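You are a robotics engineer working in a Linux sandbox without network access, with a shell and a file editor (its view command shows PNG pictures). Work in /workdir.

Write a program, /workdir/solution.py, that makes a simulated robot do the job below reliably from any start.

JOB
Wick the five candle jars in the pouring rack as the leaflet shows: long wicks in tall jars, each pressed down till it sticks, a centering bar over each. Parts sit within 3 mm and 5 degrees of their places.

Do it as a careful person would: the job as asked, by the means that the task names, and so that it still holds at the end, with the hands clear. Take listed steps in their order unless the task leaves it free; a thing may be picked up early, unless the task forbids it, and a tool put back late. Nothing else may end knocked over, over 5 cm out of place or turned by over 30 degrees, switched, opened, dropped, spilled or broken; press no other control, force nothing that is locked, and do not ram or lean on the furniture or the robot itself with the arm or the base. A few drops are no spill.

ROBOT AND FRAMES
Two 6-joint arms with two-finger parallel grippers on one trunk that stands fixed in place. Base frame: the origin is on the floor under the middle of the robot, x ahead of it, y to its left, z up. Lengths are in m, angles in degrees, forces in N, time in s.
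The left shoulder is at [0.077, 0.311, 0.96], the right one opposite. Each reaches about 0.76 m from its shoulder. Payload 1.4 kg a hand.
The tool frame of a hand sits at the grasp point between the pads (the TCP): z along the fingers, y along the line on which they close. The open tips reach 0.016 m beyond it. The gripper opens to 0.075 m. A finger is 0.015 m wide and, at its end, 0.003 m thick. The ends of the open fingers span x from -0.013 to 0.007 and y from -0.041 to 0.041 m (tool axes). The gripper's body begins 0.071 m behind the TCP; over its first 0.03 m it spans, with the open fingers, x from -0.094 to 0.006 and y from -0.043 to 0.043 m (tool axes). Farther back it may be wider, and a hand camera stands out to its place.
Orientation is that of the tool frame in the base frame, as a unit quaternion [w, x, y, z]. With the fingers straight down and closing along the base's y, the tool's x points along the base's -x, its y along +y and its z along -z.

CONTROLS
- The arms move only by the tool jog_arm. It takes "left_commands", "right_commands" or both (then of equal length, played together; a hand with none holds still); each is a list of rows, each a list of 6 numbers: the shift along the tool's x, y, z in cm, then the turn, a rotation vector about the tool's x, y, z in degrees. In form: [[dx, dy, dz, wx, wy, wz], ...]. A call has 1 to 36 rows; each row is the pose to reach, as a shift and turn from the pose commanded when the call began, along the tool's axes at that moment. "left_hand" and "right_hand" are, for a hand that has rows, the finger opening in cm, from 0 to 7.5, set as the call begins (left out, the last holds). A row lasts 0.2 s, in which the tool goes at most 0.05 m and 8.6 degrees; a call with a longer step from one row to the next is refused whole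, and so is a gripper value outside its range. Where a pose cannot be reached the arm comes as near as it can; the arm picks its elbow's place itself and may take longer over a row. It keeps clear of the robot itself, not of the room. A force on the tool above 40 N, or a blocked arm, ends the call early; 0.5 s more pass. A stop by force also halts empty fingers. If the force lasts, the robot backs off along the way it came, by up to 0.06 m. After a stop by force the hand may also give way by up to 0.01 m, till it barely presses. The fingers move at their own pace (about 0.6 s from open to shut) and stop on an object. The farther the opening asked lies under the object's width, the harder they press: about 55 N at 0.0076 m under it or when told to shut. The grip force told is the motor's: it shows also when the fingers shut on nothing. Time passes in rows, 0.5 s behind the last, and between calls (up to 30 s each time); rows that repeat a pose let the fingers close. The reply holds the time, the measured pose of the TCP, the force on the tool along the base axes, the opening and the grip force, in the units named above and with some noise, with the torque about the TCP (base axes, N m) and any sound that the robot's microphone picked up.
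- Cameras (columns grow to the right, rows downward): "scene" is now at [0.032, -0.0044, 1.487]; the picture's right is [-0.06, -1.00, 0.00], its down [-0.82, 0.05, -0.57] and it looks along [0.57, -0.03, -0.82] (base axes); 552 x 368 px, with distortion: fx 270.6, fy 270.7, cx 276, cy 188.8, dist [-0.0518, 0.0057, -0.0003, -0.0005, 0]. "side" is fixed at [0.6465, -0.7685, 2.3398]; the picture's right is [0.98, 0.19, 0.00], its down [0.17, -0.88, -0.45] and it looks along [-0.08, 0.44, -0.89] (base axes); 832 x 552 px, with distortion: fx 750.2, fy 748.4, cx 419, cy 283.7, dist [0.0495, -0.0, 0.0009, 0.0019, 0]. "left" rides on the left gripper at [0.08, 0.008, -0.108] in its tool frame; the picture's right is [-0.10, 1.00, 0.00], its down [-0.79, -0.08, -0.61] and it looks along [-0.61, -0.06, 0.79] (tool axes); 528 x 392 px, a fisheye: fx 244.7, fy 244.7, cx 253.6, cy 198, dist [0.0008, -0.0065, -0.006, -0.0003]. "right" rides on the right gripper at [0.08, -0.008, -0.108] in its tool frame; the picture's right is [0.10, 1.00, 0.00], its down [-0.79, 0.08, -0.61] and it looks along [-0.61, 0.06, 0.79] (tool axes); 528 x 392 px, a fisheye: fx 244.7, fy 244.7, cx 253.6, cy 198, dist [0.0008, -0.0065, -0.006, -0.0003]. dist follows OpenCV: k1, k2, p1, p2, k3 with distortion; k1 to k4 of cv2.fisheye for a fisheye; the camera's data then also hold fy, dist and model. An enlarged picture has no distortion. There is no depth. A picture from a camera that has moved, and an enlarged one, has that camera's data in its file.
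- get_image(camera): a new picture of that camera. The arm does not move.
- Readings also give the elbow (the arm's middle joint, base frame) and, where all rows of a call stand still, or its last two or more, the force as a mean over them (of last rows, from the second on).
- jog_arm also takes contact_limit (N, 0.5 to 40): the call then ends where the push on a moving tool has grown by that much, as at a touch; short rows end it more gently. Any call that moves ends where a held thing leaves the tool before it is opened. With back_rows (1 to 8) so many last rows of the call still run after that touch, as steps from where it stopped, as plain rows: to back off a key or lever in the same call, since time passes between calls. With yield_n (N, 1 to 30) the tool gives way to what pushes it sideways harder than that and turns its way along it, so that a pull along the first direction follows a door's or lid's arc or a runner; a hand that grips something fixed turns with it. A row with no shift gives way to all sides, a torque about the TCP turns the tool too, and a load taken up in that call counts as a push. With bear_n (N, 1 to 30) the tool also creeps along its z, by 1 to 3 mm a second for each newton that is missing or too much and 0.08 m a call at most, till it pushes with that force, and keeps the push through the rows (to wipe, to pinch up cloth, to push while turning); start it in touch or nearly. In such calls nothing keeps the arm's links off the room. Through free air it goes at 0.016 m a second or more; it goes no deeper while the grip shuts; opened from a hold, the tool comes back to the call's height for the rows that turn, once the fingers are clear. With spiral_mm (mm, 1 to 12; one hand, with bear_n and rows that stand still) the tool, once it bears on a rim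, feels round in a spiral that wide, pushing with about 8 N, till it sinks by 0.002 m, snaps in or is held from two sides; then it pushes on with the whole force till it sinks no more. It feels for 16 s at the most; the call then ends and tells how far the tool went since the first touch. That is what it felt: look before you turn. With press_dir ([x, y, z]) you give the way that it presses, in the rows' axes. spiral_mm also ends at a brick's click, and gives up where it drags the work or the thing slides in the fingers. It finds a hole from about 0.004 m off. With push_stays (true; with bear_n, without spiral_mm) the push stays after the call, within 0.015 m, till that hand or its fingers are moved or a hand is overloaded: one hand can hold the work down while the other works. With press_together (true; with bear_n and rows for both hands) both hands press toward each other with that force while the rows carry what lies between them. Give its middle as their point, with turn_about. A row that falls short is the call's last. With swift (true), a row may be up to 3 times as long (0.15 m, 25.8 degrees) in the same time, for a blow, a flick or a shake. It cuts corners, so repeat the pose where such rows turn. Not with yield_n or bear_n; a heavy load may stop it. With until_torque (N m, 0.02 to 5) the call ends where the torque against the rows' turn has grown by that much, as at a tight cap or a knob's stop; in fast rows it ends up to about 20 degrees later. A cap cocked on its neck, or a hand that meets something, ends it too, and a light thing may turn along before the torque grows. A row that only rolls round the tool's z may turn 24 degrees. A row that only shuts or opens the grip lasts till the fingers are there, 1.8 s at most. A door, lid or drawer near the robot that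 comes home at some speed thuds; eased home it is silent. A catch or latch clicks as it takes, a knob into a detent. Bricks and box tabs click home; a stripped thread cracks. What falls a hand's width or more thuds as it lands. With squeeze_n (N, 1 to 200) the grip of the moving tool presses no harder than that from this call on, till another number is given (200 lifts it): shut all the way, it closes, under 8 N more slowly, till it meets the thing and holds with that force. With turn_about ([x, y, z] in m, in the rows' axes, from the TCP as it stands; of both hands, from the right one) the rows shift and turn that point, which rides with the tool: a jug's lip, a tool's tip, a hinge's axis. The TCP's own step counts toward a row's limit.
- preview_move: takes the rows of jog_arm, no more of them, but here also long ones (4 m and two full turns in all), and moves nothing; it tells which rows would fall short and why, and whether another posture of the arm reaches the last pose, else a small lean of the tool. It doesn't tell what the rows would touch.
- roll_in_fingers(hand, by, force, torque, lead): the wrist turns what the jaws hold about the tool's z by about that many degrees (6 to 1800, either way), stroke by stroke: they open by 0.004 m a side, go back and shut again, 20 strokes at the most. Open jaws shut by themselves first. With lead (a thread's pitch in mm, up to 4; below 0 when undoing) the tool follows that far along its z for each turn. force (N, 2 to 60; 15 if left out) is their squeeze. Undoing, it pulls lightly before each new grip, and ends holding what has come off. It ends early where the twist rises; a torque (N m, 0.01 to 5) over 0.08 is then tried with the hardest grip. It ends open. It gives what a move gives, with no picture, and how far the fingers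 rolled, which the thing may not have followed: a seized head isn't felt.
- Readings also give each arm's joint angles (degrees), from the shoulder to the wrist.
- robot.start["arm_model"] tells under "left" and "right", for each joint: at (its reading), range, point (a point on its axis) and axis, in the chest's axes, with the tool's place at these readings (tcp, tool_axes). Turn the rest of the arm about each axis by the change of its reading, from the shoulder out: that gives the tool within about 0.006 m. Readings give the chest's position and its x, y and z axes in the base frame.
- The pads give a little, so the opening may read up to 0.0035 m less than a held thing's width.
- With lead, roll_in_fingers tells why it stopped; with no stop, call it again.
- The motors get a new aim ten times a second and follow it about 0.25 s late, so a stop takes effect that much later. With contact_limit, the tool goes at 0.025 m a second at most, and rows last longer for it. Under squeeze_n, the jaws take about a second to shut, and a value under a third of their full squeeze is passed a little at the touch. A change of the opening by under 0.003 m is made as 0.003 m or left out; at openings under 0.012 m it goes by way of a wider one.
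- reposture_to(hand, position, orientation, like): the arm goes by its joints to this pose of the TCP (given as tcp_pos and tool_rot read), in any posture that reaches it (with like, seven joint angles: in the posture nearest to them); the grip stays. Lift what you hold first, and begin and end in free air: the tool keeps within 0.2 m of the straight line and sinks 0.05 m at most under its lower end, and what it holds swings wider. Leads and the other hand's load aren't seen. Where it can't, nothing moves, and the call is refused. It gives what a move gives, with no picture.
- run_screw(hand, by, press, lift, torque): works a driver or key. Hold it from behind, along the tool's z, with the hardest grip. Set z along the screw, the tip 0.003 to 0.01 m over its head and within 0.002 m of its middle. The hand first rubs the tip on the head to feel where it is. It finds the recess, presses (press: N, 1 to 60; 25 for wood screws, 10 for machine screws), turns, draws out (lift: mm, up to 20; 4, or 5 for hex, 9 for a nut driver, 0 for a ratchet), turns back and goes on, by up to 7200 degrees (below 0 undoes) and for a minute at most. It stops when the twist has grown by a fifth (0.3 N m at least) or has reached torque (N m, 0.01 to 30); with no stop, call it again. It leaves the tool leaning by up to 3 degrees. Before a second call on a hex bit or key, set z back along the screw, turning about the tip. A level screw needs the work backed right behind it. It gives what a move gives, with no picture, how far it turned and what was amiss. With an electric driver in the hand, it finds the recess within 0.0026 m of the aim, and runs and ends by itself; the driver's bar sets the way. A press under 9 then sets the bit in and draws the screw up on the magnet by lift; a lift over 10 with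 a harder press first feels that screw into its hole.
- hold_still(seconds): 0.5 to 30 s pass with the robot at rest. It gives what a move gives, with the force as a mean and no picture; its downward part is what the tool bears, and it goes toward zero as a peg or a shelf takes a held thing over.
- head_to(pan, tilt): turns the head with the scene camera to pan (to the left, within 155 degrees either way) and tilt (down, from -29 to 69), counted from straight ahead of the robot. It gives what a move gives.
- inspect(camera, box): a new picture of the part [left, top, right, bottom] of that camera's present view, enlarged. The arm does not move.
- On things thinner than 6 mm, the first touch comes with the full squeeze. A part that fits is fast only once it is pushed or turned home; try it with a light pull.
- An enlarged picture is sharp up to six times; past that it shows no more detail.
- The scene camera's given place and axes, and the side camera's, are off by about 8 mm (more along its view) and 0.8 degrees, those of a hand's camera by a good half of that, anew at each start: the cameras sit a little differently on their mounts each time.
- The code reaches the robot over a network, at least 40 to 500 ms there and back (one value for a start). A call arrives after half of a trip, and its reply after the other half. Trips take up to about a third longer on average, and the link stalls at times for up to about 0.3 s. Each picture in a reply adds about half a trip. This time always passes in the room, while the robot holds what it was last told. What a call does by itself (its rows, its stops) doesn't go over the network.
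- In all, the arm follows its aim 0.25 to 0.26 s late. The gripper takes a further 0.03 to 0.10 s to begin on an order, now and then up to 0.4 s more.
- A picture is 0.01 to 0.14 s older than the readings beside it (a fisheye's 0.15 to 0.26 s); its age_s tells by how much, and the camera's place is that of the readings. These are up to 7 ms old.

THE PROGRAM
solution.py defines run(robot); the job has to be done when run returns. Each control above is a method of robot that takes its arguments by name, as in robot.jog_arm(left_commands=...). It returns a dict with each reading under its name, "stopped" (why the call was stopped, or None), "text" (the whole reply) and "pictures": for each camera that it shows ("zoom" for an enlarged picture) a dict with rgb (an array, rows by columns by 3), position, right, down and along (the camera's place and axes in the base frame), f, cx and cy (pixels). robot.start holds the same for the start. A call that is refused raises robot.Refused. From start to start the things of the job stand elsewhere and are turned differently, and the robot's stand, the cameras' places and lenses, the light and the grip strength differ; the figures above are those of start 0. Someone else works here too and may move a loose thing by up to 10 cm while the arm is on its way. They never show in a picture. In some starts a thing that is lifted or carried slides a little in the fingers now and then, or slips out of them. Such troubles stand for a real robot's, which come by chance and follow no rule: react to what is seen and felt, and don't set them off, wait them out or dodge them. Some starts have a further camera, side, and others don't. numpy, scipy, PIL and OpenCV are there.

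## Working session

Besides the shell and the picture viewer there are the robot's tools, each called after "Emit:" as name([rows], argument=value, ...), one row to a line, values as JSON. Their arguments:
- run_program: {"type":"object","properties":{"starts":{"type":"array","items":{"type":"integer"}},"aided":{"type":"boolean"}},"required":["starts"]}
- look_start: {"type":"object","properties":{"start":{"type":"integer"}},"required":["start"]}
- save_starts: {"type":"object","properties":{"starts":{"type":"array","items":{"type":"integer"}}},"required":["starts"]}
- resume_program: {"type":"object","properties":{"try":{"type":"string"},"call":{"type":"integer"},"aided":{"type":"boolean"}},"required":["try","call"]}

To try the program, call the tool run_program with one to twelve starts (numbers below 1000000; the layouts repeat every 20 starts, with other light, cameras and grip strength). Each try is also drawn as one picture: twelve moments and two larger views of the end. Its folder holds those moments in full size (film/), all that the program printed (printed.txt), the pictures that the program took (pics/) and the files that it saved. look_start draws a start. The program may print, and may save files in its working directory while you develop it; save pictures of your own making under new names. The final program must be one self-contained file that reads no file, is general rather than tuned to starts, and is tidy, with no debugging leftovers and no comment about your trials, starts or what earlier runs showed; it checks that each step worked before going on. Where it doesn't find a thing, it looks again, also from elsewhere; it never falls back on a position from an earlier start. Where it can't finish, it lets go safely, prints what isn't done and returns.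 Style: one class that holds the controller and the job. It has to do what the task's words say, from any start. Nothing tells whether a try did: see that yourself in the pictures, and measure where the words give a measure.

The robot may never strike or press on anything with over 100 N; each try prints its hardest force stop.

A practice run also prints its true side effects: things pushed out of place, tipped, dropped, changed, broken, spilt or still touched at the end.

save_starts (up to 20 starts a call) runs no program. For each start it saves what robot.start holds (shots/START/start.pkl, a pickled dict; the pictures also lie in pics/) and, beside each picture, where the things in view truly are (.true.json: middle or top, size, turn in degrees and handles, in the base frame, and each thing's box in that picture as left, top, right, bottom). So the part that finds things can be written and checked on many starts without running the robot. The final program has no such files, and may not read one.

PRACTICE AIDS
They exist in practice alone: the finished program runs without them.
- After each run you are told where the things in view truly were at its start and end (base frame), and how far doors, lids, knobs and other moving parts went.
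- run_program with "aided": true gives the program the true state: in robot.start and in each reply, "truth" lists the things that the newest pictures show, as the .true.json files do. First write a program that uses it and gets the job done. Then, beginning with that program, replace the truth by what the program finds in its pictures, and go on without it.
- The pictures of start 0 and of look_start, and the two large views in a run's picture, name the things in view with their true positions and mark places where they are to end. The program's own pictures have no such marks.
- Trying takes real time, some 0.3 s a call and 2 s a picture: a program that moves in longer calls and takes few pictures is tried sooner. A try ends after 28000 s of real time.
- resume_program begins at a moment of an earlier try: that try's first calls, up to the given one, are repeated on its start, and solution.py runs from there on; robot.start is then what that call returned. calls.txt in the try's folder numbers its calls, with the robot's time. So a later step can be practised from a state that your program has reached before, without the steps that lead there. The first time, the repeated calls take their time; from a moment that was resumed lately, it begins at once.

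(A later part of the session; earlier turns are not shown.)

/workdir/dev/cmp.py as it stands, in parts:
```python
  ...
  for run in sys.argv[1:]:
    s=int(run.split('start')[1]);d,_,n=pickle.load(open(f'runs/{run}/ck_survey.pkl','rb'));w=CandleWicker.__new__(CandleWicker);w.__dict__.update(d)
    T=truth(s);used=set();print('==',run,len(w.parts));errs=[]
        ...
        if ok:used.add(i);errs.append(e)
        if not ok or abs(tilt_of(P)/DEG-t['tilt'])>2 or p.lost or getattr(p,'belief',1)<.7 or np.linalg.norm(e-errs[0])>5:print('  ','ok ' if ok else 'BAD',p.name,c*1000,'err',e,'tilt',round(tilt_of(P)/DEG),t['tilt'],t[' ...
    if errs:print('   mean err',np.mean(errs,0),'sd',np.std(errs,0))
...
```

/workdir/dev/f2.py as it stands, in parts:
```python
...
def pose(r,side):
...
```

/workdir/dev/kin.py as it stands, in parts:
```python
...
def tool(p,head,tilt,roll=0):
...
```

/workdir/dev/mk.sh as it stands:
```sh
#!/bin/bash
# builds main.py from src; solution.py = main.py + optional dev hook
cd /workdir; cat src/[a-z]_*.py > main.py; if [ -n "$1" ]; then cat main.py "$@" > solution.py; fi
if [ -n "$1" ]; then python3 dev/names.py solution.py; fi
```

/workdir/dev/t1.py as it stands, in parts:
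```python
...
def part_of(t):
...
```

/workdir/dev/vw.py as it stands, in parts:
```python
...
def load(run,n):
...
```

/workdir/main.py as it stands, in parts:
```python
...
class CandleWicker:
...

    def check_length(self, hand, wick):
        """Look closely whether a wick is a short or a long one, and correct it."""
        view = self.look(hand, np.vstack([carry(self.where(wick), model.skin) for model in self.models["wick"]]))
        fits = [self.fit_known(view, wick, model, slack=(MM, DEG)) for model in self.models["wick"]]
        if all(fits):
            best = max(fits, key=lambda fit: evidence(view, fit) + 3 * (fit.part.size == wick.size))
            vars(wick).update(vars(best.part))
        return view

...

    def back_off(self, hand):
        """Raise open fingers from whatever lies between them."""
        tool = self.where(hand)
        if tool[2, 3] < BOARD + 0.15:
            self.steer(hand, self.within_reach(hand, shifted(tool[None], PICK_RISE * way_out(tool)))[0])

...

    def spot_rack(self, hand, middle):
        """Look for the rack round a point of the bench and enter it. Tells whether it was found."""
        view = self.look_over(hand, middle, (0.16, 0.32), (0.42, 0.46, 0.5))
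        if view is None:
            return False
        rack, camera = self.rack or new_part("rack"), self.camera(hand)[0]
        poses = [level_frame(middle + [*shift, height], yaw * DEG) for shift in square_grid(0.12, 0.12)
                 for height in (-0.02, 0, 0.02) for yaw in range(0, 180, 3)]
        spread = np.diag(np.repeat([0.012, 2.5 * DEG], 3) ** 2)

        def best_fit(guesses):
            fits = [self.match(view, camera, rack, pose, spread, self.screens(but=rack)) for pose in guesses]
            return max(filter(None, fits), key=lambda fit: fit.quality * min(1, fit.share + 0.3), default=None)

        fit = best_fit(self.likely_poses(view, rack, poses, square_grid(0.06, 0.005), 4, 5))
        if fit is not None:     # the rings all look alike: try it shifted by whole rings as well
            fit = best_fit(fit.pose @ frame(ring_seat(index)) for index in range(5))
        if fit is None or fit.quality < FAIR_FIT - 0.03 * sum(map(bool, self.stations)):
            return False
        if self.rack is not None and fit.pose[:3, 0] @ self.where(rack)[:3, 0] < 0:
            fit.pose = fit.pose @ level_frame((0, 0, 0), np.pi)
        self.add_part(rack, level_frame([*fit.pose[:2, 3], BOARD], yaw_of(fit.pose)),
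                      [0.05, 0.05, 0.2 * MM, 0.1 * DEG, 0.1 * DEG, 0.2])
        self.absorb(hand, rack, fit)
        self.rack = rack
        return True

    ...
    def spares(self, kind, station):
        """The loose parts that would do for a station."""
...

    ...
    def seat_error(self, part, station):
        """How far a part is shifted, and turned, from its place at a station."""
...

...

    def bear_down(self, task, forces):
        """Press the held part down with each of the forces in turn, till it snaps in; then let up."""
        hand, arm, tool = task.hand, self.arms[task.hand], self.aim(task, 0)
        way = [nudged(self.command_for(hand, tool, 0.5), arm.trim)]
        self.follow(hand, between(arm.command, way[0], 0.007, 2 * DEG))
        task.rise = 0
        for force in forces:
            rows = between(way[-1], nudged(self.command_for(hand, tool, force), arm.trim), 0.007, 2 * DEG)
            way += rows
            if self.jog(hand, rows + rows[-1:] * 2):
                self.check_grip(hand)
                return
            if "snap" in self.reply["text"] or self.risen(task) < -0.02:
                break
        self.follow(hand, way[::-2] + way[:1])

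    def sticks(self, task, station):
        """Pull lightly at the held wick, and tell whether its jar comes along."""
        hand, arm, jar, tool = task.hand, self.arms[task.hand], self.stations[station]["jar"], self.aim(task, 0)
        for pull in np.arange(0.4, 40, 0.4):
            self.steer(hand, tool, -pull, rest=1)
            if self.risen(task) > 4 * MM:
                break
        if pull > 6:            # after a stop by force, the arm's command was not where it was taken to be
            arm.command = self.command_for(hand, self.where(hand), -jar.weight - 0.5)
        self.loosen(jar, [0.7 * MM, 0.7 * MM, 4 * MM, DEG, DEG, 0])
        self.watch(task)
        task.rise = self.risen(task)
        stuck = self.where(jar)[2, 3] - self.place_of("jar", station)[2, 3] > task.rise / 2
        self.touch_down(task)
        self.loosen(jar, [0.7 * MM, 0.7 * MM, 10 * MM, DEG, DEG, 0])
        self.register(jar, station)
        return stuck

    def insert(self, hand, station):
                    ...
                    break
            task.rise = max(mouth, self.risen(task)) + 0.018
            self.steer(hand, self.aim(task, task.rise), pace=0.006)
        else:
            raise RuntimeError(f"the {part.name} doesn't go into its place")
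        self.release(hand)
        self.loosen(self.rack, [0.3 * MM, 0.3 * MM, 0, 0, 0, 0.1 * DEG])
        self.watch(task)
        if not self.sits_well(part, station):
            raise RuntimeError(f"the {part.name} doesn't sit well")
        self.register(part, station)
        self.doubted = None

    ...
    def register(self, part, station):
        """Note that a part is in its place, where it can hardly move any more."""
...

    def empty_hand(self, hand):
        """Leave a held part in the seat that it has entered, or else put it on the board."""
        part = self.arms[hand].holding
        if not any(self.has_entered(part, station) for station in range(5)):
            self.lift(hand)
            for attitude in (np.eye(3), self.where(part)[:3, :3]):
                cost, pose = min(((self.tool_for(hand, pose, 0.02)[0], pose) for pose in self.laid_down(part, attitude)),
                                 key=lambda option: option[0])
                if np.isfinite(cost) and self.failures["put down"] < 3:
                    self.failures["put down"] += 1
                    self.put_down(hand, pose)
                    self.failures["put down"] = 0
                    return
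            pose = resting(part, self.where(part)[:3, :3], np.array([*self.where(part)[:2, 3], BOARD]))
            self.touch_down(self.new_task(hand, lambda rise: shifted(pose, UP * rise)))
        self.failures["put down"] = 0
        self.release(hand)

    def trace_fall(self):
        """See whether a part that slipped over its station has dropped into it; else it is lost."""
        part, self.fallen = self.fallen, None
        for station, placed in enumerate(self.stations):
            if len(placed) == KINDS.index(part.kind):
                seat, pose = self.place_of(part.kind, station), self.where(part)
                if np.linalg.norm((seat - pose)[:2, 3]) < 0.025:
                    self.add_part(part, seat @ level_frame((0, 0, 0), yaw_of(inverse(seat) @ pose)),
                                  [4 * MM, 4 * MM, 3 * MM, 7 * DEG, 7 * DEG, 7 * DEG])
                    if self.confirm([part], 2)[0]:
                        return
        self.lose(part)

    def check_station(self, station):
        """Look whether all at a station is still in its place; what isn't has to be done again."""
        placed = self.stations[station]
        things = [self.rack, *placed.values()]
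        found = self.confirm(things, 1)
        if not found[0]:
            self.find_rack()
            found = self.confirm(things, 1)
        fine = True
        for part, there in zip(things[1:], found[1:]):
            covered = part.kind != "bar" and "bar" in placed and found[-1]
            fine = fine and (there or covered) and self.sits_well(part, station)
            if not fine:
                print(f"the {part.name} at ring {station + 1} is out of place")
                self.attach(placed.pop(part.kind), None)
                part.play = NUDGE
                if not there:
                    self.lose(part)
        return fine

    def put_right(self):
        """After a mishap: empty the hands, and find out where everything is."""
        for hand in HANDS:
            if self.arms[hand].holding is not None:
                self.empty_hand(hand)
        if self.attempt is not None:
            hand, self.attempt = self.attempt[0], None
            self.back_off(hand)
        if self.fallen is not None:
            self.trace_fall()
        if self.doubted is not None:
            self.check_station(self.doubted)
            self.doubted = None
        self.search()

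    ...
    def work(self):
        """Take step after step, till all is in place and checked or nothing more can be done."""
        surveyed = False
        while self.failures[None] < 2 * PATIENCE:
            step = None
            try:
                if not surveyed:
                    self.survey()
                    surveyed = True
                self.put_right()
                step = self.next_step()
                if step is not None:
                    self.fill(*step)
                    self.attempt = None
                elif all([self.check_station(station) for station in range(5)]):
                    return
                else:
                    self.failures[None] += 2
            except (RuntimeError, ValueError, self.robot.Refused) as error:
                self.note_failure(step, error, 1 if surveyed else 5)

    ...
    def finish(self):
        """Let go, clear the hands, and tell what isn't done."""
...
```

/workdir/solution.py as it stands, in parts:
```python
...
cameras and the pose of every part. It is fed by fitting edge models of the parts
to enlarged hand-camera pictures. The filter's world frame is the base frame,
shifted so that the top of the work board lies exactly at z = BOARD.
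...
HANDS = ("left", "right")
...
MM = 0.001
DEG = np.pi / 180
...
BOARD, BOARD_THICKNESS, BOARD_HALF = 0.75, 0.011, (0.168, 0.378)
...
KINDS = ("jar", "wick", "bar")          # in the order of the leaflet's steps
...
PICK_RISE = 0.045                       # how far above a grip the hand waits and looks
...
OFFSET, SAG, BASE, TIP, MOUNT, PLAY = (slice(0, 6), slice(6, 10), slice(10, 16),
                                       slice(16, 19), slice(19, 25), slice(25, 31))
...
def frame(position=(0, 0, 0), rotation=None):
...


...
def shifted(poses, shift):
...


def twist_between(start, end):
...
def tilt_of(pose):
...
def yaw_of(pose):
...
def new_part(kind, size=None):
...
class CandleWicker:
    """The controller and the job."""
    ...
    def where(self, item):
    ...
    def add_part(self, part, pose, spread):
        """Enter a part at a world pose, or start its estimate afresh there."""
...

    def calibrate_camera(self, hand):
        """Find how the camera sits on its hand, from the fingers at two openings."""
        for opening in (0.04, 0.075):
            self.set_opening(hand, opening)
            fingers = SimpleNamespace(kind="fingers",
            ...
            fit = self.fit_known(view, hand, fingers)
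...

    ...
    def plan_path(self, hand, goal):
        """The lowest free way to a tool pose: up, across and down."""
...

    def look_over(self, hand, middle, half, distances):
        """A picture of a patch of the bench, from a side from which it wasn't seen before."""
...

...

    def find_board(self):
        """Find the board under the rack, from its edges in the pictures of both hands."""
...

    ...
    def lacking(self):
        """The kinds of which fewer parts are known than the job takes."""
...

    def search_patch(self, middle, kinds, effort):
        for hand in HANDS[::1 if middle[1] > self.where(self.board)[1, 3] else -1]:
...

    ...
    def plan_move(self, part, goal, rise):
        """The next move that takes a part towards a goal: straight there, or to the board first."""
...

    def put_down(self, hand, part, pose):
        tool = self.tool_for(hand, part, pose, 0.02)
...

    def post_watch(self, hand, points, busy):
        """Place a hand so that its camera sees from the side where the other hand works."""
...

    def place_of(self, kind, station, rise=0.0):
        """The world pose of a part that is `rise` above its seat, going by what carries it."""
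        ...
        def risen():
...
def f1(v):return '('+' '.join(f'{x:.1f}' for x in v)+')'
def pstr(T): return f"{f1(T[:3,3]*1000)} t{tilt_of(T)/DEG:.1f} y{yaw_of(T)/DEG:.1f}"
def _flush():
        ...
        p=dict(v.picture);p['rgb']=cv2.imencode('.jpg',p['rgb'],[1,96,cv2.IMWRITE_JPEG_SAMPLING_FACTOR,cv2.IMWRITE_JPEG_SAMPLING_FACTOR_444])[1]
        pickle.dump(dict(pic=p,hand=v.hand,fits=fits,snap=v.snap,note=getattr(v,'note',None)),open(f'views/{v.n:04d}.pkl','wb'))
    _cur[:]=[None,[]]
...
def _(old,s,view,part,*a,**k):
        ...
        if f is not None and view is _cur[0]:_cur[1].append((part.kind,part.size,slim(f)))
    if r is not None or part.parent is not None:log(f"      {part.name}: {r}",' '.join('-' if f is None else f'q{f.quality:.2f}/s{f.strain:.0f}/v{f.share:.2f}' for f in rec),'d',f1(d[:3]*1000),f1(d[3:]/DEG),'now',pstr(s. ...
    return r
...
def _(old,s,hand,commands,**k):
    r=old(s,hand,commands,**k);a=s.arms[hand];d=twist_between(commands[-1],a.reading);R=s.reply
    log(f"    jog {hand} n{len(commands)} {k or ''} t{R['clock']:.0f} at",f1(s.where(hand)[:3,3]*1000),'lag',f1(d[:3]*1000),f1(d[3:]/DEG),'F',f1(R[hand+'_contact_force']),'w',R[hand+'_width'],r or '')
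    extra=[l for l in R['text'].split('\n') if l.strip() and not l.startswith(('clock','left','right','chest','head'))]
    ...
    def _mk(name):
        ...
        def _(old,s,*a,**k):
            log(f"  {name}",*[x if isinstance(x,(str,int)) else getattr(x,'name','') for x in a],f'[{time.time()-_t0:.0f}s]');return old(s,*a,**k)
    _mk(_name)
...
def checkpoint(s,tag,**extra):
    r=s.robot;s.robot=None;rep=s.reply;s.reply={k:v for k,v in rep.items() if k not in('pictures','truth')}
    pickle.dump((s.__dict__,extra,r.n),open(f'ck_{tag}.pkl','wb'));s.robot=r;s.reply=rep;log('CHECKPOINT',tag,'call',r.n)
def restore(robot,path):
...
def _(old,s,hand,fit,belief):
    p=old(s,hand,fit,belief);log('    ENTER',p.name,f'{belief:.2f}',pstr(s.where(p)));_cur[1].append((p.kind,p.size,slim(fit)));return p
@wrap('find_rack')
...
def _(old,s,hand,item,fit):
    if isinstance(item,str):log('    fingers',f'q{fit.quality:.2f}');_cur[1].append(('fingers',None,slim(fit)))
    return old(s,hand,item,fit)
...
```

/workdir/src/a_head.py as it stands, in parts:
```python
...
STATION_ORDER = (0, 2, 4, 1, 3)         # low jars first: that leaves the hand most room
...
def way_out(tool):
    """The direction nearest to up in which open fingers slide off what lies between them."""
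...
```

```bash
cd /workdir && df -h . && du -sh runs/012_start0/* && cat dev/h3.py | head -40; cat dev/t4.py; cat dev/t1.py | head -40; cat runs/011_start11/printed.txt | head -30
```

```text
Filesystem      Size  Used Avail Use% Mounted on
/dev/vda        252G  2.5G   79G   4% /
4.0K	runs/012_start0/calls.txt
2.0M	runs/012_start0/ck_survey.pkl
3.1M	runs/012_start0/film
1.6M	runs/012_start0/film.png
24K	runs/012_start0/out.txt
30M	runs/012_start0/pics
0	runs/012_start0/printed.txt
92K	runs/012_start0/solution.py
3.1M	runs/012_start0/start.pkl
15M	runs/012_start0/views
def run(robot):
    s=aided_init(robot);R=[];rng=np.random.default_rng(1);h='left';a=s.arms[h]
    def rec(tag,**k):R.append(dict(tag=tag,cmd=a.command.copy(),read=s.reading(h),q=s.reply[h+'_joint angles'],F=s.reply[h+'_contact_force'],M=s.reply[h+'_wrist_torque'],t=s.reply['clock'],**k))
    def go(rows,tag,**k):
        r=CandleWicker.jog(s,h,rows,**k);rec(tag);return r
    def absolute(T):
        q=Rotation.from_matrix(T[:3,:3]).as_quat()
        try:s.reply=robot.reposture_to(hand=h,position=T[:3,3].tolist(),orientation=[q[3],*q[:3]],like=s.reply[h+'_joint angles']);a.command=T;s.note_motion(h,s.reading(h));rec('abs')
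        except robot.Refused as e:log('refused',e)
    fk=lambda q:forward(a,q)[0];ik=lambda T:backward(a,T[None])[0][0]
    try:
        s.park('right');s.study_rack(h,5);s.set_opening(h,0)
        jar=new_part('jar','short');spots=s.free_spots(jar,12);log(spots)
        far=lambda p:np.linalg.norm((p-a.points[0])[:2])
        for k,(want,lean) in enumerate([(.36,0),(.55,25*DEG)]):
            p=min(spots,key=lambda p:abs(far(p)-want));d=p-a.points[0];log('spot',p,far(p))
            T=tool_frame(p+UP*.12,np.arctan2(d[1],d[0]),lean);s.travel(h,T);absolute(s.reading_for(h,T));C=a.command;q0=ik(C)
            for i in range(4):s.reply=robot.hold_still(seconds=1);rec(f'{k}hold')
            for i in range(6):go([C],f'{k}zero')
            for amp,n in((.7,12),(.45,12),(.7,24)):
                for i in range(5):
                    go([fk(q0+rng.choice([-1,1],6)*DEG)]*2,f'{k}off')
                    go([fk(q0+(-1)**(j//(n//12))*amp*(1-j/n)*DEG) for j in range(n-1)]+[C],f'{k}dith{amp}_{n}')
            for rep in range(2):
                for i in range(14):go([shifted(C,-UP*MM*(i+1))],f'{k}down')
                go([shifted(C,UP*.01)]*2,f'{k}up');go([C],f'{k}back')
            goal=shifted(a.reading,[.002,.002,-.004])
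            for i in range(20):
                e=twist_between(a.reading,goal);go([nudged(a.command,.5*e)],f'{k}servo');R[-1]['goal']=goal
            T=tool_frame(p+UP*.03,np.arctan2(d[1],d[0]),lean);s.steer(h,T);C=a.command
            for i in list(range(1,11))+list(range(9,0,-1)):
                if go([shifted(C,-UP*.005*i)]*2,f'{k}press'):break
                R[-1]['true']=s.where(h)
            s.steer(h,shifted(T,UP*.09))
    except Exception: log(traceback.format_exc())
    pickle.dump(R,open('follow.pkl','wb'));_flush()
import sys,json;sys.path[:0]=['dev','.']
from t1 import *
def setup(s):
    st=pickle.load(open(f'shots/{s}/start.pkl','rb'));w=CandleWicker(SimpleNamespace(start=st));tr={}
    import glob
    for f in glob.glob(f'shots/{s}/pics/*.true.json'):
        j=json.load(open(f))
        for t in (j if isinstance(j,list) else j['things']):tr[tuple(t['centre'])]=t
    for t in tr.values():
        p,T=part_of(t)
        if t['tilt']>5:T[2,3]=.745
        w.add_part(p,T,[MM]*6)
    w.rack=[p for p in w.parts if p.kind=='rack'][0]
    c=np.mean([p.pose[:3,3] for p in w.parts if p.kind=='wick'],0);w.board=new_part('board');w.add_part(w.board,frame([c[0]+.083,c[1]-.04,BOARD]),[MM]*6)
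    return w
if __name__=='__main__':
  for s in map(int,sys.argv[1:]):
    w=setup(s);t0=time.time();done=[];print('start',s)
    for kind in('jar','wick','bar'):
        out=[]
        for k in(0,2,4,1,3):
            goal=w.where(w.rack)@w.seat(kind,k)
            opts=[(w.plan_move(p,goal,w.way_in(kind,k)+.015),p) for p in w.parts if p.kind==kind and p.size in(None,LEAFLET_ORDER[k]) and not any(p is d for d in done)][:1]
            m,p=min(opts,key=lambda o:o[0].cost);out.append(f"{m.hand[0]}{m.cost:.1f}{'*' if m.stop is not None else ''}/{np.degrees(np.arcsin(m.tool[2,0])):.0f}/{m.width*1000:.0f}")
            p.pose=goal;done.append(p)
        print('  ',kind,' '.join(out),round(time.time()-t0))
import sys,pickle,time;sys.path[:0]=['dev','.']
import main as m;from main import *;from sheet import sheet
np.set_printoptions(precision=2,suppress=True,linewidth=200)
def overlay(view,fits,k=1.5):
    im=cv2.resize(view.picture['rgb'],None,fx=k,fy=k,interpolation=cv2.INTER_CUBIC)
    for f in fits:
        if f is None: continue
        for x,s in zip(project(view.picture,f.camera,f.points),f.support):
            cv2.circle(im,tuple(int(a) for a in np.round(((x+.5)*k-.5)*8)),8,(0,255,0) if s>.4 else (255,0,0),-1,cv2.LINE_AA,3)
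    return im
def part_of(t):
    n=t['name'];kind=n.split()[-1];size={'short':'short','tall':'tall','long':'tall'}.get(n.split()[0]);p=new_part(kind,size)
    return p,level_frame([*t['centre'][:2],round(t['foot_top_z'][0]/.011-.18)*.011+.002],t['yaw']*DEG)
def feed(w,l):
    w.reply=l['read']
    for h in HANDS:w.arms[h].opening=l['read'][h+'_width'];w.note_motion(h,w.reading(h))
    return w.new_view(l['h'],l['pic'])
if __name__=='__main__':
  ims=[]
  for run in('005_start1','005_start9','005_start14'):
    st=pickle.load(open(f'runs/{run}/start.pkl','rb'));L=pickle.load(open(f'runs/{run}/log.pkl','rb'))
    w=CandleWicker(SimpleNamespace(start=st))
    a=w.arms['right'];q=np.array([[.3,.4,1.2,.9,1.2,-1.]]);print(backward(a,forward(a,q[0])[0][None]))
    for t in st['truth']:
        if t['tilt']==0:p,T=part_of(t);w.add_part(p,T,[MM,MM,.1*MM,.1*DEG,.1*DEG,.5*DEG])
    rack=[p for p in w.parts if p.kind=='rack'][0];out=[];t0=time.time()
    for l in L:
        v=feed(w,l)
        if l['tag']=='finger':
            f=w.fit_known(v,l['h'],SimpleNamespace(kind='fingers',edges=np.vstack(finger_edges(l['read'][l['h']+'_width']))));w.absorb(l['h'],l['h'],f)
            print(l['h'],round(f.quality,2),round(f.strain,1),w.state[w.arms[l['h']].states[MOUNT]]*np.repeat([1000,57.3],3))
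            if run=='005_start1' and l['h']=='left':ims.append(overlay(v,[f]))
        if l['tag']=='calz':
            f=w.fit_known(v,rack);out.append(f'{f.quality:.2f}/{f.strain:.0f}')
            if f.quality>.5:w.absorb(l['h'],rack,f)
    print(' '.join(out),time.time()-t0)
    for h in HANDS:x=w.state[w.arms[h].states];print(x[:10]/DEG,x[10:13]/MM,x[13:16]/DEG,x[TIP]/MM,x[MOUNT]*np.repeat([1000,57.3],3))
    pickle.dump((w.state,w.covariance,[p.pose for p in w.parts]),open(f'dev/{run}.pkl','wb'))
  sheet(ims,'v/a.png',3,600,600)
```

```bash
cd /workdir && cat > dev/log.py <<'EOF'

# ---- dev logging
import pickle, time, builtins, traceback, os
np.set_printoptions(precision=2,suppress=True,linewidth=220)
_out=open('out.txt','w');_t0=time.time();_n=[0,0];os.makedirs('views',exist_ok=True);os.makedirs('ck',exist_ok=True);_cur=[None,[]]
def log(*a): builtins.print(*a,file=_out,flush=True)
def print(*a): log('PRINT',*a);builtins.print(*a)
def f1(v):return '('+' '.join(f'{x:.1f}' for x in v)+')'
def pstr(T): return f"{f1(T[:3,3]*1000)} t{tilt_of(T)/DEG:.1f} y{yaw_of(T)/DEG:.1f}"
def tstr(T):
    x=-T[:3,0];return f"{f1(T[:3,3]*1000)} head{np.arctan2(T[0,1]*-1,T[1,1])/DEG:.0f} lean{np.arcsin(T[2,0])/DEG:.0f} side{np.arcsin(T[2,1])/DEG:.0f}"
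def _flush():
    v,fits=_cur
    if v is not None:
        p=dict(v.picture);p['rgb']=cv2.imencode('.jpg',p['rgb'],[1,96,cv2.IMWRITE_JPEG_SAMPLING_FACTOR,cv2.IMWRITE_JPEG_SAMPLING_FACTOR_444])[1]
        pickle.dump(dict(pic=p,hand=v.hand,fits=fits,snap=v.snap,note=getattr(v,'note',None)),open(f'views/{v.n:04d}.pkl','wb'))
    _cur[:]=[None,[]]
def slim(f):return SimpleNamespace(pose=f.pose,camera=f.camera,points=f.points.astype(np.float32),support=f.support.astype(np.float32),quality=f.quality)
def wrap(name):
    def deco(f):
        old=getattr(CandleWicker,name);setattr(CandleWicker,name,lambda s,*a,**k:f(old,s,*a,**k))
    return deco
def snap(s):
    return dict(state=s.state.copy(),cov=s.covariance.astype(np.float32),parts=[(p.kind,p.size,p.pose,(p.parent if p.parent is None or isinstance(p.parent,str) else ([i for i,q in enumerate(s.parts) if q is p.parent]+[None])[0]),p.states,False,p.play) for p in s.parts],arms={h:(a.reading,a.opening) for h,a in s.arms.items()})
@wrap('new_view')
def _(old,s,hand,picture):
    _flush();v=old(s,hand,picture);_n[1]+=1;v.n=_n[1];v.snap=snap(s);_cur[0]=v;log(f"    view {v.n} {hand} f{picture['f']:.0f} grain {v.grain:.3f} call {s.robot.n}");return v
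@wrap('track')
def _(old,s,view,part,*a,**k):
    T=s.where(part);rec=[];m=s.match
    def mm(*x):
        f=m(*x);rec.append(f);return f
    s.match=mm
    try:r=old(s,view,part,*a,**k)
    finally:del s.match
    d=twist_between(T,s.where(part))
    for f in rec:
        if f is not None and view is _cur[0]:_cur[1].append((part.kind,part.size,slim(f)))
    if r is not None or part.parent is not None or a or k:log(f"      {part.name}: {r}",' '.join('-' if f is None else f'q{f.quality:.2f}/s{f.strain:.0f}/v{f.share:.2f}' for f in rec),'d',f1(d[:3]*1000),f1(d[3:]/DEG),'now',pstr(s.where(part)))
    return r
@wrap('jog')
def _(old,s,hand,commands,**k):
    r=old(s,hand,commands,**k);a=s.arms[hand];d=twist_between(commands[-1],a.reading);R=s.reply
    log(f"    jog {hand} n{len(commands)} {k or ''} t{R['clock']:.0f} at",f1(s.where(hand)[:3,3]*1000),'lag',f1(d[:3]*1000),f1(d[3:]/DEG),'F',f1(R[hand+'_contact_force']),'w',R[hand+'_width'],'STOPPED '+r if r else '')
    extra=[l for l in R['text'].split('\n') if l.strip() and not l.startswith(('clock','left','right','chest','head'))]
    if extra:log('       TEXT',' | '.join(extra)[:400])
    return r
@wrap('steer')
def _(old,s,hand,tool,*a,**k):
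    r=old(s,hand,tool,*a,**k);d=twist_between(tool,s.where(hand));log('      err',f1(d[:3]*1000),f1(d[3:]/DEG),'push',*a[:1],'trim',f1(s.arms[hand].trim[:3]*1000));return r
def _short(x):
    if isinstance(x,(str,int,bool,np.bool_)):return str(x)
    if isinstance(x,float):return f'{x:.4f}'
    if isinstance(x,np.ndarray) and x.shape==(4,4):return tstr(x) if x[2,2]<-.1 else pstr(x)
    if hasattr(x,'eyes'):return x.part.name+f' rise {x.rise*1000:.1f}'
    return getattr(x,'name','')
for _name in('travel','park','pick','release','put_down','insert','post_watch','study_rack','lift','bring','sink','bear_down','sticks','check_station','lose','register','trace_fall','empty_hand','confirm','fill','spot_rack','find_board','check_length','calibrate_camera','back_off'):
    def _mk(name):
        @wrap(name)
        def _(old,s,*a,**k):
            log(('' if name in('fill','check_station') else '  ')+name.upper(),*map(_short,a),f'[{time.time()-_t0:.0f}s t{s.reply["clock"]:.0f}]');r=old(s,*a,**k)
            if name in('sink','sticks'):log('  ->',name,r,f'risen {s.risen(a[0])*1000:.1f}')
            elif name in('pick','check_station','confirm','calibrate_camera'):log('  ->',name,r)
            elif name=='spot_rack':log('  ->',name,r,r and pstr(s.where(s.rack)))
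            elif name=='find_board':log('  ->',name,r,r and pstr(s.where(s.board)))
            return r
    _mk(_name)
@wrap('plan_move')
def _(old,s,*a):
    t=time.time();m=old(s,*a);log(f'  PLAN {m.hand} {m.part.name} at',pstr(s.where(m.part)),f'cost {m.cost:.1f} width {m.width*1000:.0f} tool',tstr(m.tool),'stop '+pstr(m.stop) if m.stop is not None else '',f'{time.time()-t:.0f}s');return m
@wrap('sits_well')
def _(old,s,part,station):
    r=old(s,part,station);log('  SITS',part.name,station,r,s.seat_error(part,station)/[MM,DEG]);return r
@wrap('note_failure')
def _(old,s,step,error,*a):
    log('FAILURE',step,repr(error),' < '.join(f'{f.name}:{f.lineno}' for f in traceback.extract_tb(error.__traceback__)[::-1] if f.name not in('_','<lambda>')));return old(s,step,error,*a)
def arms_report(s):
    for h in HANDS:x=s.state[s.arms[h].states];log(h,x[:10]/DEG,x[10:13]/MM,x[13:16]/DEG,x[TIP]/MM,x[MOUNT]*np.repeat([1000,57.3],3))
class Proxy:
    def __init__(s,r):s._r=r;s.start=r.start;s.Refused=r.Refused;s.n=0
    def __getattr__(s,k):
        f=getattr(s._r,k)
        def g(*a,**kw):
            s.n+=1;r=f(*a,**kw)
            if r.get('truth') and r.get('pictures'):
                s.truth=r['truth'];pickle.dump((s.n,r['truth']),open('truth.pkl','ab'))
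            return r
        return g
def checkpoint(s,tag,**extra):
    r=s.robot;s.robot=None;rep=s.reply;s.reply={k:v for k,v in rep.items() if k not in('pictures','truth')}
    pickle.dump((s.__dict__,extra,r.n),open(f'ck/{tag}.pkl','wb'));s.robot=r;s.reply=rep;log('CHECKPOINT',tag,'call',r.n)
def restore(robot,path):
    d,extra,n=pickle.load(open(path,'rb'));s=CandleWicker(robot);s.__dict__.update(d);s.robot=Proxy(robot);s.robot.n=n;return s,extra
@wrap('put_right')
def _(old,s):
    checkpoint(s,str(s.robot.n));return old(s)
@wrap('survey')
def _(old,s):
    if getattr(s,'resumed',False):return
    old(s);arms_report(s)
    for p in s.parts:log(p.name,pstr(s.where(p)),f"{getattr(p,'belief',0):.2f}")
    checkpoint(s,'survey')
@wrap('search_patch')
def _(old,s,middle,models,effort):
    log('  SEARCH_PATCH',f1(middle*1000),[m.name for m in models],effort,f'[{time.time()-_t0:.0f}s]');return old(s,middle,models,effort)
@wrap('look_over')
def _(old,s,hand,middle,*a):
    v=old(s,hand,middle,*a);log('  look_over',hand,f1(middle*1000),'none' if v is None else '')
    if v is not None:v.note=middle
    return v
@wrap('enter')
def _(old,s,hand,fit,belief):
    p=old(s,hand,fit,belief);log('    ENTER',p.name,f'{belief:.2f}',pstr(s.where(p)));_cur[1].append((p.kind,p.size,slim(fit)));return p
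@wrap('absorb')
def _(old,s,hand,item,fit):
    if isinstance(item,str):log('    fingers',f'q{fit.quality:.2f}');_cur[1].append(('fingers',None,slim(fit)))
    return old(s,hand,item,fit)
def go(s):
    try:s.work()
    except Exception: log('CRASH',traceback.format_exc());builtins.print(traceback.format_exc())
    try:s.finish()
    except Exception: log('CRASH',traceback.format_exc());builtins.print(traceback.format_exc())
    _flush();arms_report(s);log('END',dict(s.failures),f'[{time.time()-_t0:.0f}s t{s.reply["clock"]:.0f} calls {s.robot.n}]')
def run(robot):
    pickle.dump(robot.start,open('start.pkl','wb'));go(CandleWicker(Proxy(robot)))
EOF
cat > dev/res.sh <<'EOF'
#!/bin/bash
# dev/res.sh RUN CALL [hooks]: solution.py that resumes from a checkpoint
cd /workdir; R=$1; C=$2; shift; shift
cat > /tmp/res_hook.py <<EOT
def run(robot):
    import shutil;shutil.copy('/workdir/runs/$R/start.pkl','start.pkl')
    s,_=restore(robot,'/workdir/runs/$R/ck/$C.pkl');s.resumed=True;go(s)
EOT
bash dev/mk.sh dev/log.py /tmp/res_hook.py "$@"
EOF
sed -i "s#runs/{run}/ck_survey.pkl#runs/{run}/ck/survey.pkl#; s/ or p.lost or / or /; s/,'lost' if p.lost else ''//" dev/cmp.py
cat > /tmp/t4n.py <<'EOF'
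import sys,json,glob;sys.path[:0]=['dev','.']
from t1 import *
def setup(s):
    st=pickle.load(open(f'shots/{s}/start.pkl','rb'));w=CandleWicker(SimpleNamespace(start=st));tr={}
    for f in glob.glob(f'shots/{s}/pics/*.true.json'):
        j=json.load(open(f))
        for t in (j if isinstance(j,list) else j['things']):tr[tuple(t['centre'])]=t
    for t in tr.values():
        p,T=part_of(t);p.belief=1
        if t['tilt']>5:T[2,3]=.745
        w.add_part(p,T,[MM]*6)
    w.rack=[p for p in w.parts if p.kind=='rack'][0]
    c=np.mean([p.pose[:3,3] for p in w.parts if p.kind=='wick'],0);w.board=new_part('board');w.add_part(w.board,frame([c[0]+.083,c[1]-.04,BOARD]),[MM]*6)
    return w
if __name__=='__main__':
  for s in map(int,sys.argv[1:]):
    w=setup(s);t0=time.time();print('start',s,[m.name for m in w.lacking()])
    for kind in KINDS:
        out=[]
        for k in STATION_ORDER:
            if not w.spares(kind,k):continue
            for _ in range(4):
                try:m=w.plan_move(kind,k)
                except RuntimeError as e:out.append(str(e));break
                legs=w.plan_path(m.hand,shifted(m.tool,way_out(m.tool)*PICK_RISE))
                out.append(f"{m.hand[0]}{m.cost:.1f}{'*' if m.stop is not None else ''}/{np.degrees(np.arcsin(m.tool[2,0])):.0f}/{m.width*1000:.0f}"+('' if legs else '!NOWAY'))
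                if m.stop is not None:m.part.pose=m.stop;continue
                m.part.pose=w.place_of(kind,k);w.register(m.part,k);break
        print('  ',kind,' '.join(out),round(time.time()-t0),flush=True)
EOF
cp /tmp/t4n.py dev/t4.py; export OMP_NUM_THREADS=1; bash dev/mk.sh dev/log.py; (timeout 560 python3 dev/t4.py 0 10 4 17 > /tmp/a.txt 2>&1 &  timeout 560 python3 dev/t4.py 12 9 7 16 > /tmp/b.txt 2>&1; wait); cat /tmp/a.txt /tmp/b.txt
```

```text
start 0 []
   jar l1.8/-35/50 l1.9/-40/50 l3.4/-50/50 l1.0/-35/50 l1.9/-45/50 1
   wick l1.3/-35/3 r0.7/-25/3 r0.2/10/3 l1.5/-40/3 r0.2/15/3 4
   bar l5.7/-35/16 r2.1/-30/66 r0.9/-0/66 r6.2*/-0/16 l3.7/-35/16 r2.4/-15/16 33
start 10 []
   jar l0.3/5/50 l0.3/5/50 l2.0/-40/50 l0.0/-0/50 r0.0/-0/50 2
   wick l0.2/10/3 r0.2/10/3 r0.2/10/3 l0.2/10/3 r0.2/10/3 7
   bar l1.1/-20/66 r0.5/-5/66 r1.3/-25/66 r2.3/-25/66 r1.8/-0/16 9
start 4 []
   jar l0.3/5/50 l0.3/5/50 l1.5/-30/50 l0.0/-0/50 l0.3/-20/50 1
   wick l0.2/10/3 l0.2/10/3 r0.2/10/3 l0.2/10/3 r0.6/-25/3 7
   bar l1.3/30/66 l1.9/10/66 r0.7/5/66 r2.9*/-0/16 l0.4/-0/66 r1.5/-30/66 13
start 17 []
   jar l0.3/5/50 r1.1/-25/50 r3.0/-50/50 r0.0/-5/50 l1.6/-45/50 2
   wick l0.2/10/3 r0.2/10/3 r0.2/10/3 r0.2/10/3 r0.2/10/3 6
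   bar r1.0/-20/66 r0.4/-0/66 r0.5/-10/66 r1.4/-5/66 r1.8/-0/16 8
start 12 []
   jar l2.6/-45/50 l1.0/30/50 l1.3/15/50 l1.0/-35/50 l0.1/5/50 1
   wick r0.2/10/3 r0.6/-25/3 l0.2/10/3 r0.2/15/3 l0.4/-20/3 5
   bar r0.4/-0/66 r1.1/15/66 l1.1/-15/66 r0.4/5/66 r3.5/-35/16 10
start 9 []
   jar l0.3/5/50 l0.3/5/50 l1.5/-30/50 l0.0/-0/50 r0.0/-0/50 2
   wick l0.2/10/3 l0.2/10/3 r0.2/10/3 l0.2/10/3 r0.2/10/3 7
   bar l1.2/-25/66 r1.0/-15/66 r0.4/-0/66 r2.2/-30/66 r3.5/-30/16 9
start 7 []
   jar r1.9/-40/50 l2.9/-45/50 l1.5/-30/50 r0.7/-30/50 l1.0/-35/50 1
   wick r0.6/-25/3 r0.7/-25/3 l0.7/-25/3 r0.8/-30/3 r1.1/-35/3 4
   bar r2.7/-25/16 r2.7/-25/16 l3.0/-30/16 r2.9/-25/16 r4.1/-30/16 8
start 16 []
   jar l1.1/-25/50 l1.9/-40/50 l3.8/-55/50 l0.7/-30/50 l2.0/-50/50 1
   wick l0.7/-25/3 l1.4/-40/3 r0.8/-30/3 l1.1/-35/3 r1.4/-40/3 4
   bar l2.8/-25/16 r4.3/-45/16 r3.0/-30/16 r5.8*/-0/16 l3.3/-30/16 r3.5/-35/16 18
```

Emit:
run_program(starts=[0,11], aided=true)

```text
start 0: the program ran to its end; ended at 2044 s after 1351 calls; force stops 0; side effects: none; picture: runs/014_start0/film.png
truly, at the start (base frame, m): pouring rack middle [0.555, -0.067, 0.76], turned -112.0 degrees; short candle jar middle [0.535, 0.378, 0.763], turned -145.0 degrees; centering bar middle [0.591, -0.361, 0.757], turned 127.0 degrees; tall candle jar middle [0.681, 0.294, 0.779], turned -68.0 degrees; centering bar middle [0.361, -0.279, 0.756], turned 24.0 degrees; short candle jar middle [0.456, 0.196, 0.774], turned -131.0 degrees; centering bar middle [0.472, -0.382, 0.757], turned 162.0 degrees; tall candle jar middle [0.305, 0.158, 0.779], turned 50.0 degrees; centering bar middle [0.352, -0.355, 0.756], turned 142.0 degrees; short candle jar middle [0.568, 0.291, 0.774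], turned -165.0 degrees; centering bar middle [0.339, 0.077, 0.756], turned -110.0 degrees; short wick middle [0.405, 0.12, 0.787], turned -90.0 degrees; long wick middle [0.405, -0.045, 0.796], turned -90.0 degrees; short wick middle [0.405, 0.065, 0.787], turned -90.0 degrees; long wick middle [0.405, -0.1, 0.796], turned -90.0 degrees; short wick middle [0.405, 0.01, 0.787], turned -90.0 degrees
truly, at the end (base frame, m): pouring rack middle [0.555, -0.066, 0.76], turned -110.0 degrees; short candle jar middle [0.555, -0.066, 0.782], turned 86.0 degrees; centering bar middle [0.554, -0.066, 0.808], turned 160.0 degrees; tall candle jar middle [0.582, 0.007, 0.792], turned -146.0 degrees; centering bar middle [0.527, -0.14, 0.826], turned -20.0 degrees; short candle jar middle [0.501, -0.213, 0.782], turned 150.0 degrees; centering bar middle [0.501, -0.214, 0.808], turned -20.0 degrees; tall candle jar middle [0.528, -0.14, 0.791], turned -106.0 degrees; centering bar middle [0.582, 0.007, 0.826], turned 160.0 degrees; short candle jar middle [0.61, 0.08, 0.783], turned 179.0 degrees; centering bar middle [0.611, 0.08, 0.808], turned -20.0 degrees; short wick middle [0.61, 0.08, 0.801], turned -93.0 degrees; long wick middle [0.582, 0.007, 0.81], turned 2.0 degrees; short wick middle [0.555, -0.066, 0.801], turned -108.0 degrees; long wick middle [0.527, -0.14, 0.809], turned -120.0 degrees; short wick middle [0.501, -0.213, 0.8], turned -145.0 degrees
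the short jar is in place at ring 1
the short jar is in place at ring 3
the short jar is in place at ring 5
the tall jar is in place at ring 2
the tall jar is in place at ring 4
the short wick is not where it was
the short wick is in place at ring 1
the short wick is in place at ring 3
the short wick is in place at ring 5
the tall wick is in place at ring 2
the tall wick is in place at ring 4
the bar is in place at ring 1
the bar is in place at ring 3
the bar is in place at ring 5
the bar is in place at ring 2
the bar is not where it was
the bar can't be put down as it is held
the bar is in place at ring 4
All five jars are wicked and have their bars.

start 11: the program ran to its end; ended at 3075 s after 2053 calls; force stops 1, the hardest at 44 N; side effects: none; picture: runs/014_start11/film.png
truly, at the start (base frame, m): pouring rack middle [0.491, 0.02, 0.761], turned -99.0 degrees; short candle jar middle [0.518, 0.383, 0.775], turned 70.0 degrees; centering bar middle [0.533, -0.237, 0.757], turned -43.0 degrees; tall candle jar middle [0.356, 0.317, 0.783], turned -90.0 degrees; centering bar middle [0.435, -0.27, 0.757], turned -90.0 degrees; short candle jar middle [0.49, 0.265, 0.775], turned -90.0 degrees; centering bar middle [0.374, -0.28, 0.757], turned -135.0 degrees; tall candle jar middle [0.247, 0.176, 0.783], turned -141.0 degrees; centering bar middle [0.274, -0.282, 0.756], turned -147.0 degrees; short candle jar middle [0.294, 0.381, 0.774], turned -90.0 degrees; centering bar middle [0.354, -0.199, 0.757], turned -81.0 degrees; short wick middle [0.305, 0.17, 0.787], turned -90.0 degrees; long wick middle [0.305, 0.005, 0.796], turned -90.0 degrees; short wick middle [0.305, 0.115, 0.787], turned -90.0 degrees; long wick middle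 [0.305, -0.05, 0.796], turned -90.0 degrees; short wick middle [0.305, 0.06, 0.787], turned -90.0 degrees
truly, at the end (base frame, m): pouring rack middle [0.491, 0.021, 0.761], turned -99.0 degrees; short candle jar middle [0.49, 0.021, 0.783], turned 180.0 degrees; centering bar middle [0.533, -0.237, 0.757], turned -43.0 degrees; tall candle jar middle [0.478, -0.055, 0.792], turned 177.0 degrees; centering bar middle [0.478, -0.055, 0.826], turned -10.0 degrees; short candle jar middle [0.466, -0.133, 0.782], turned 35.0 degrees; centering bar middle [0.374, -0.28, 0.757], turned -135.0 degrees; tall candle jar middle [0.504, 0.098, 0.792], turned 38.0 degrees; centering bar middle [0.278, 0.098, 0.759], turned 178.0 degrees; short candle jar middle [0.516, 0.175, 0.783], turned -104.0 degrees; centering bar middle [0.354, -0.199, 0.757], turned -81.0 degrees; short wick middle [0.346, 0.005, 0.755], turned 109.0 degrees; long wick middle [0.478, -0.055, 0.81], turned 88.0 degrees; short wick middle [0.465, -0.12, 0.803], turned -162.0 degrees; long wick middle [0.504, 0.098, 0.81], turned -17.0 degrees; short wick middle [0.279, 0.089, 0.755], turned 16.0 degrees
the short jar is in place at ring 1
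the short jar is in place at ring 3
the short jar is in place at ring 5
the tall jar is in place at ring 2
the tall jar is not where it was
there is no free way for the left hand
the tall jar is in place at ring 4
the short wick doesn't sit well
the short wick doesn't go into its place
the short jar is not as it should be
the short wick is not as it should be
the short wick is not as it should be
the short wick is not as it should be
the short jar at ring 1 is out of place
the short jar is in place at ring 1
the short wick can't be put down as it is held
the short wick is not as it should be
the short wick is not where it was
the short jar is not as it should be
the short wick is not as it should be
the short wick is not as it should be
the short wick is not as it should be
the short wick is not where it was
the right hand doesn't get to its place
the short wick is not where it was
the tall wick is not where it was
no hand can bring a short wick to its place
no hand can bring a short wick to its place
no hand can bring a short wick to its place
no hand can bring a short wick to its place
no hand can bring a short wick to its place
no hand can bring a short wick to its place
no hand can bring a short wick to its place
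no hand can bring a short wick to its place
no hand can bring a short wick to its place
no hand can bring a short wick to its place
the tall wick is in place at ring 2
the tall wick doesn't sit well
the right arm was stopped: stopped in row 17 (right hand): the force on the tool passed its limit at 44 N (the readings are from after the stop) (hand on the other arm); the commanded pose is now the measured one
the tall wick is not where it was
the left hand doesn't get to its place
the left hand doesn't get to its place
the left hand doesn't get to its place
the tall wick is not where it was
the bar is in place at ring 2
the short jar at ring 1 is out of place
the short jar is in place at ring 1
Not done: wick at ring 1, wick at ring 3, wick at ring 4, wick at ring 5, bar at ring 1, bar at ring 3, bar at ring 4, bar at ring 5
```

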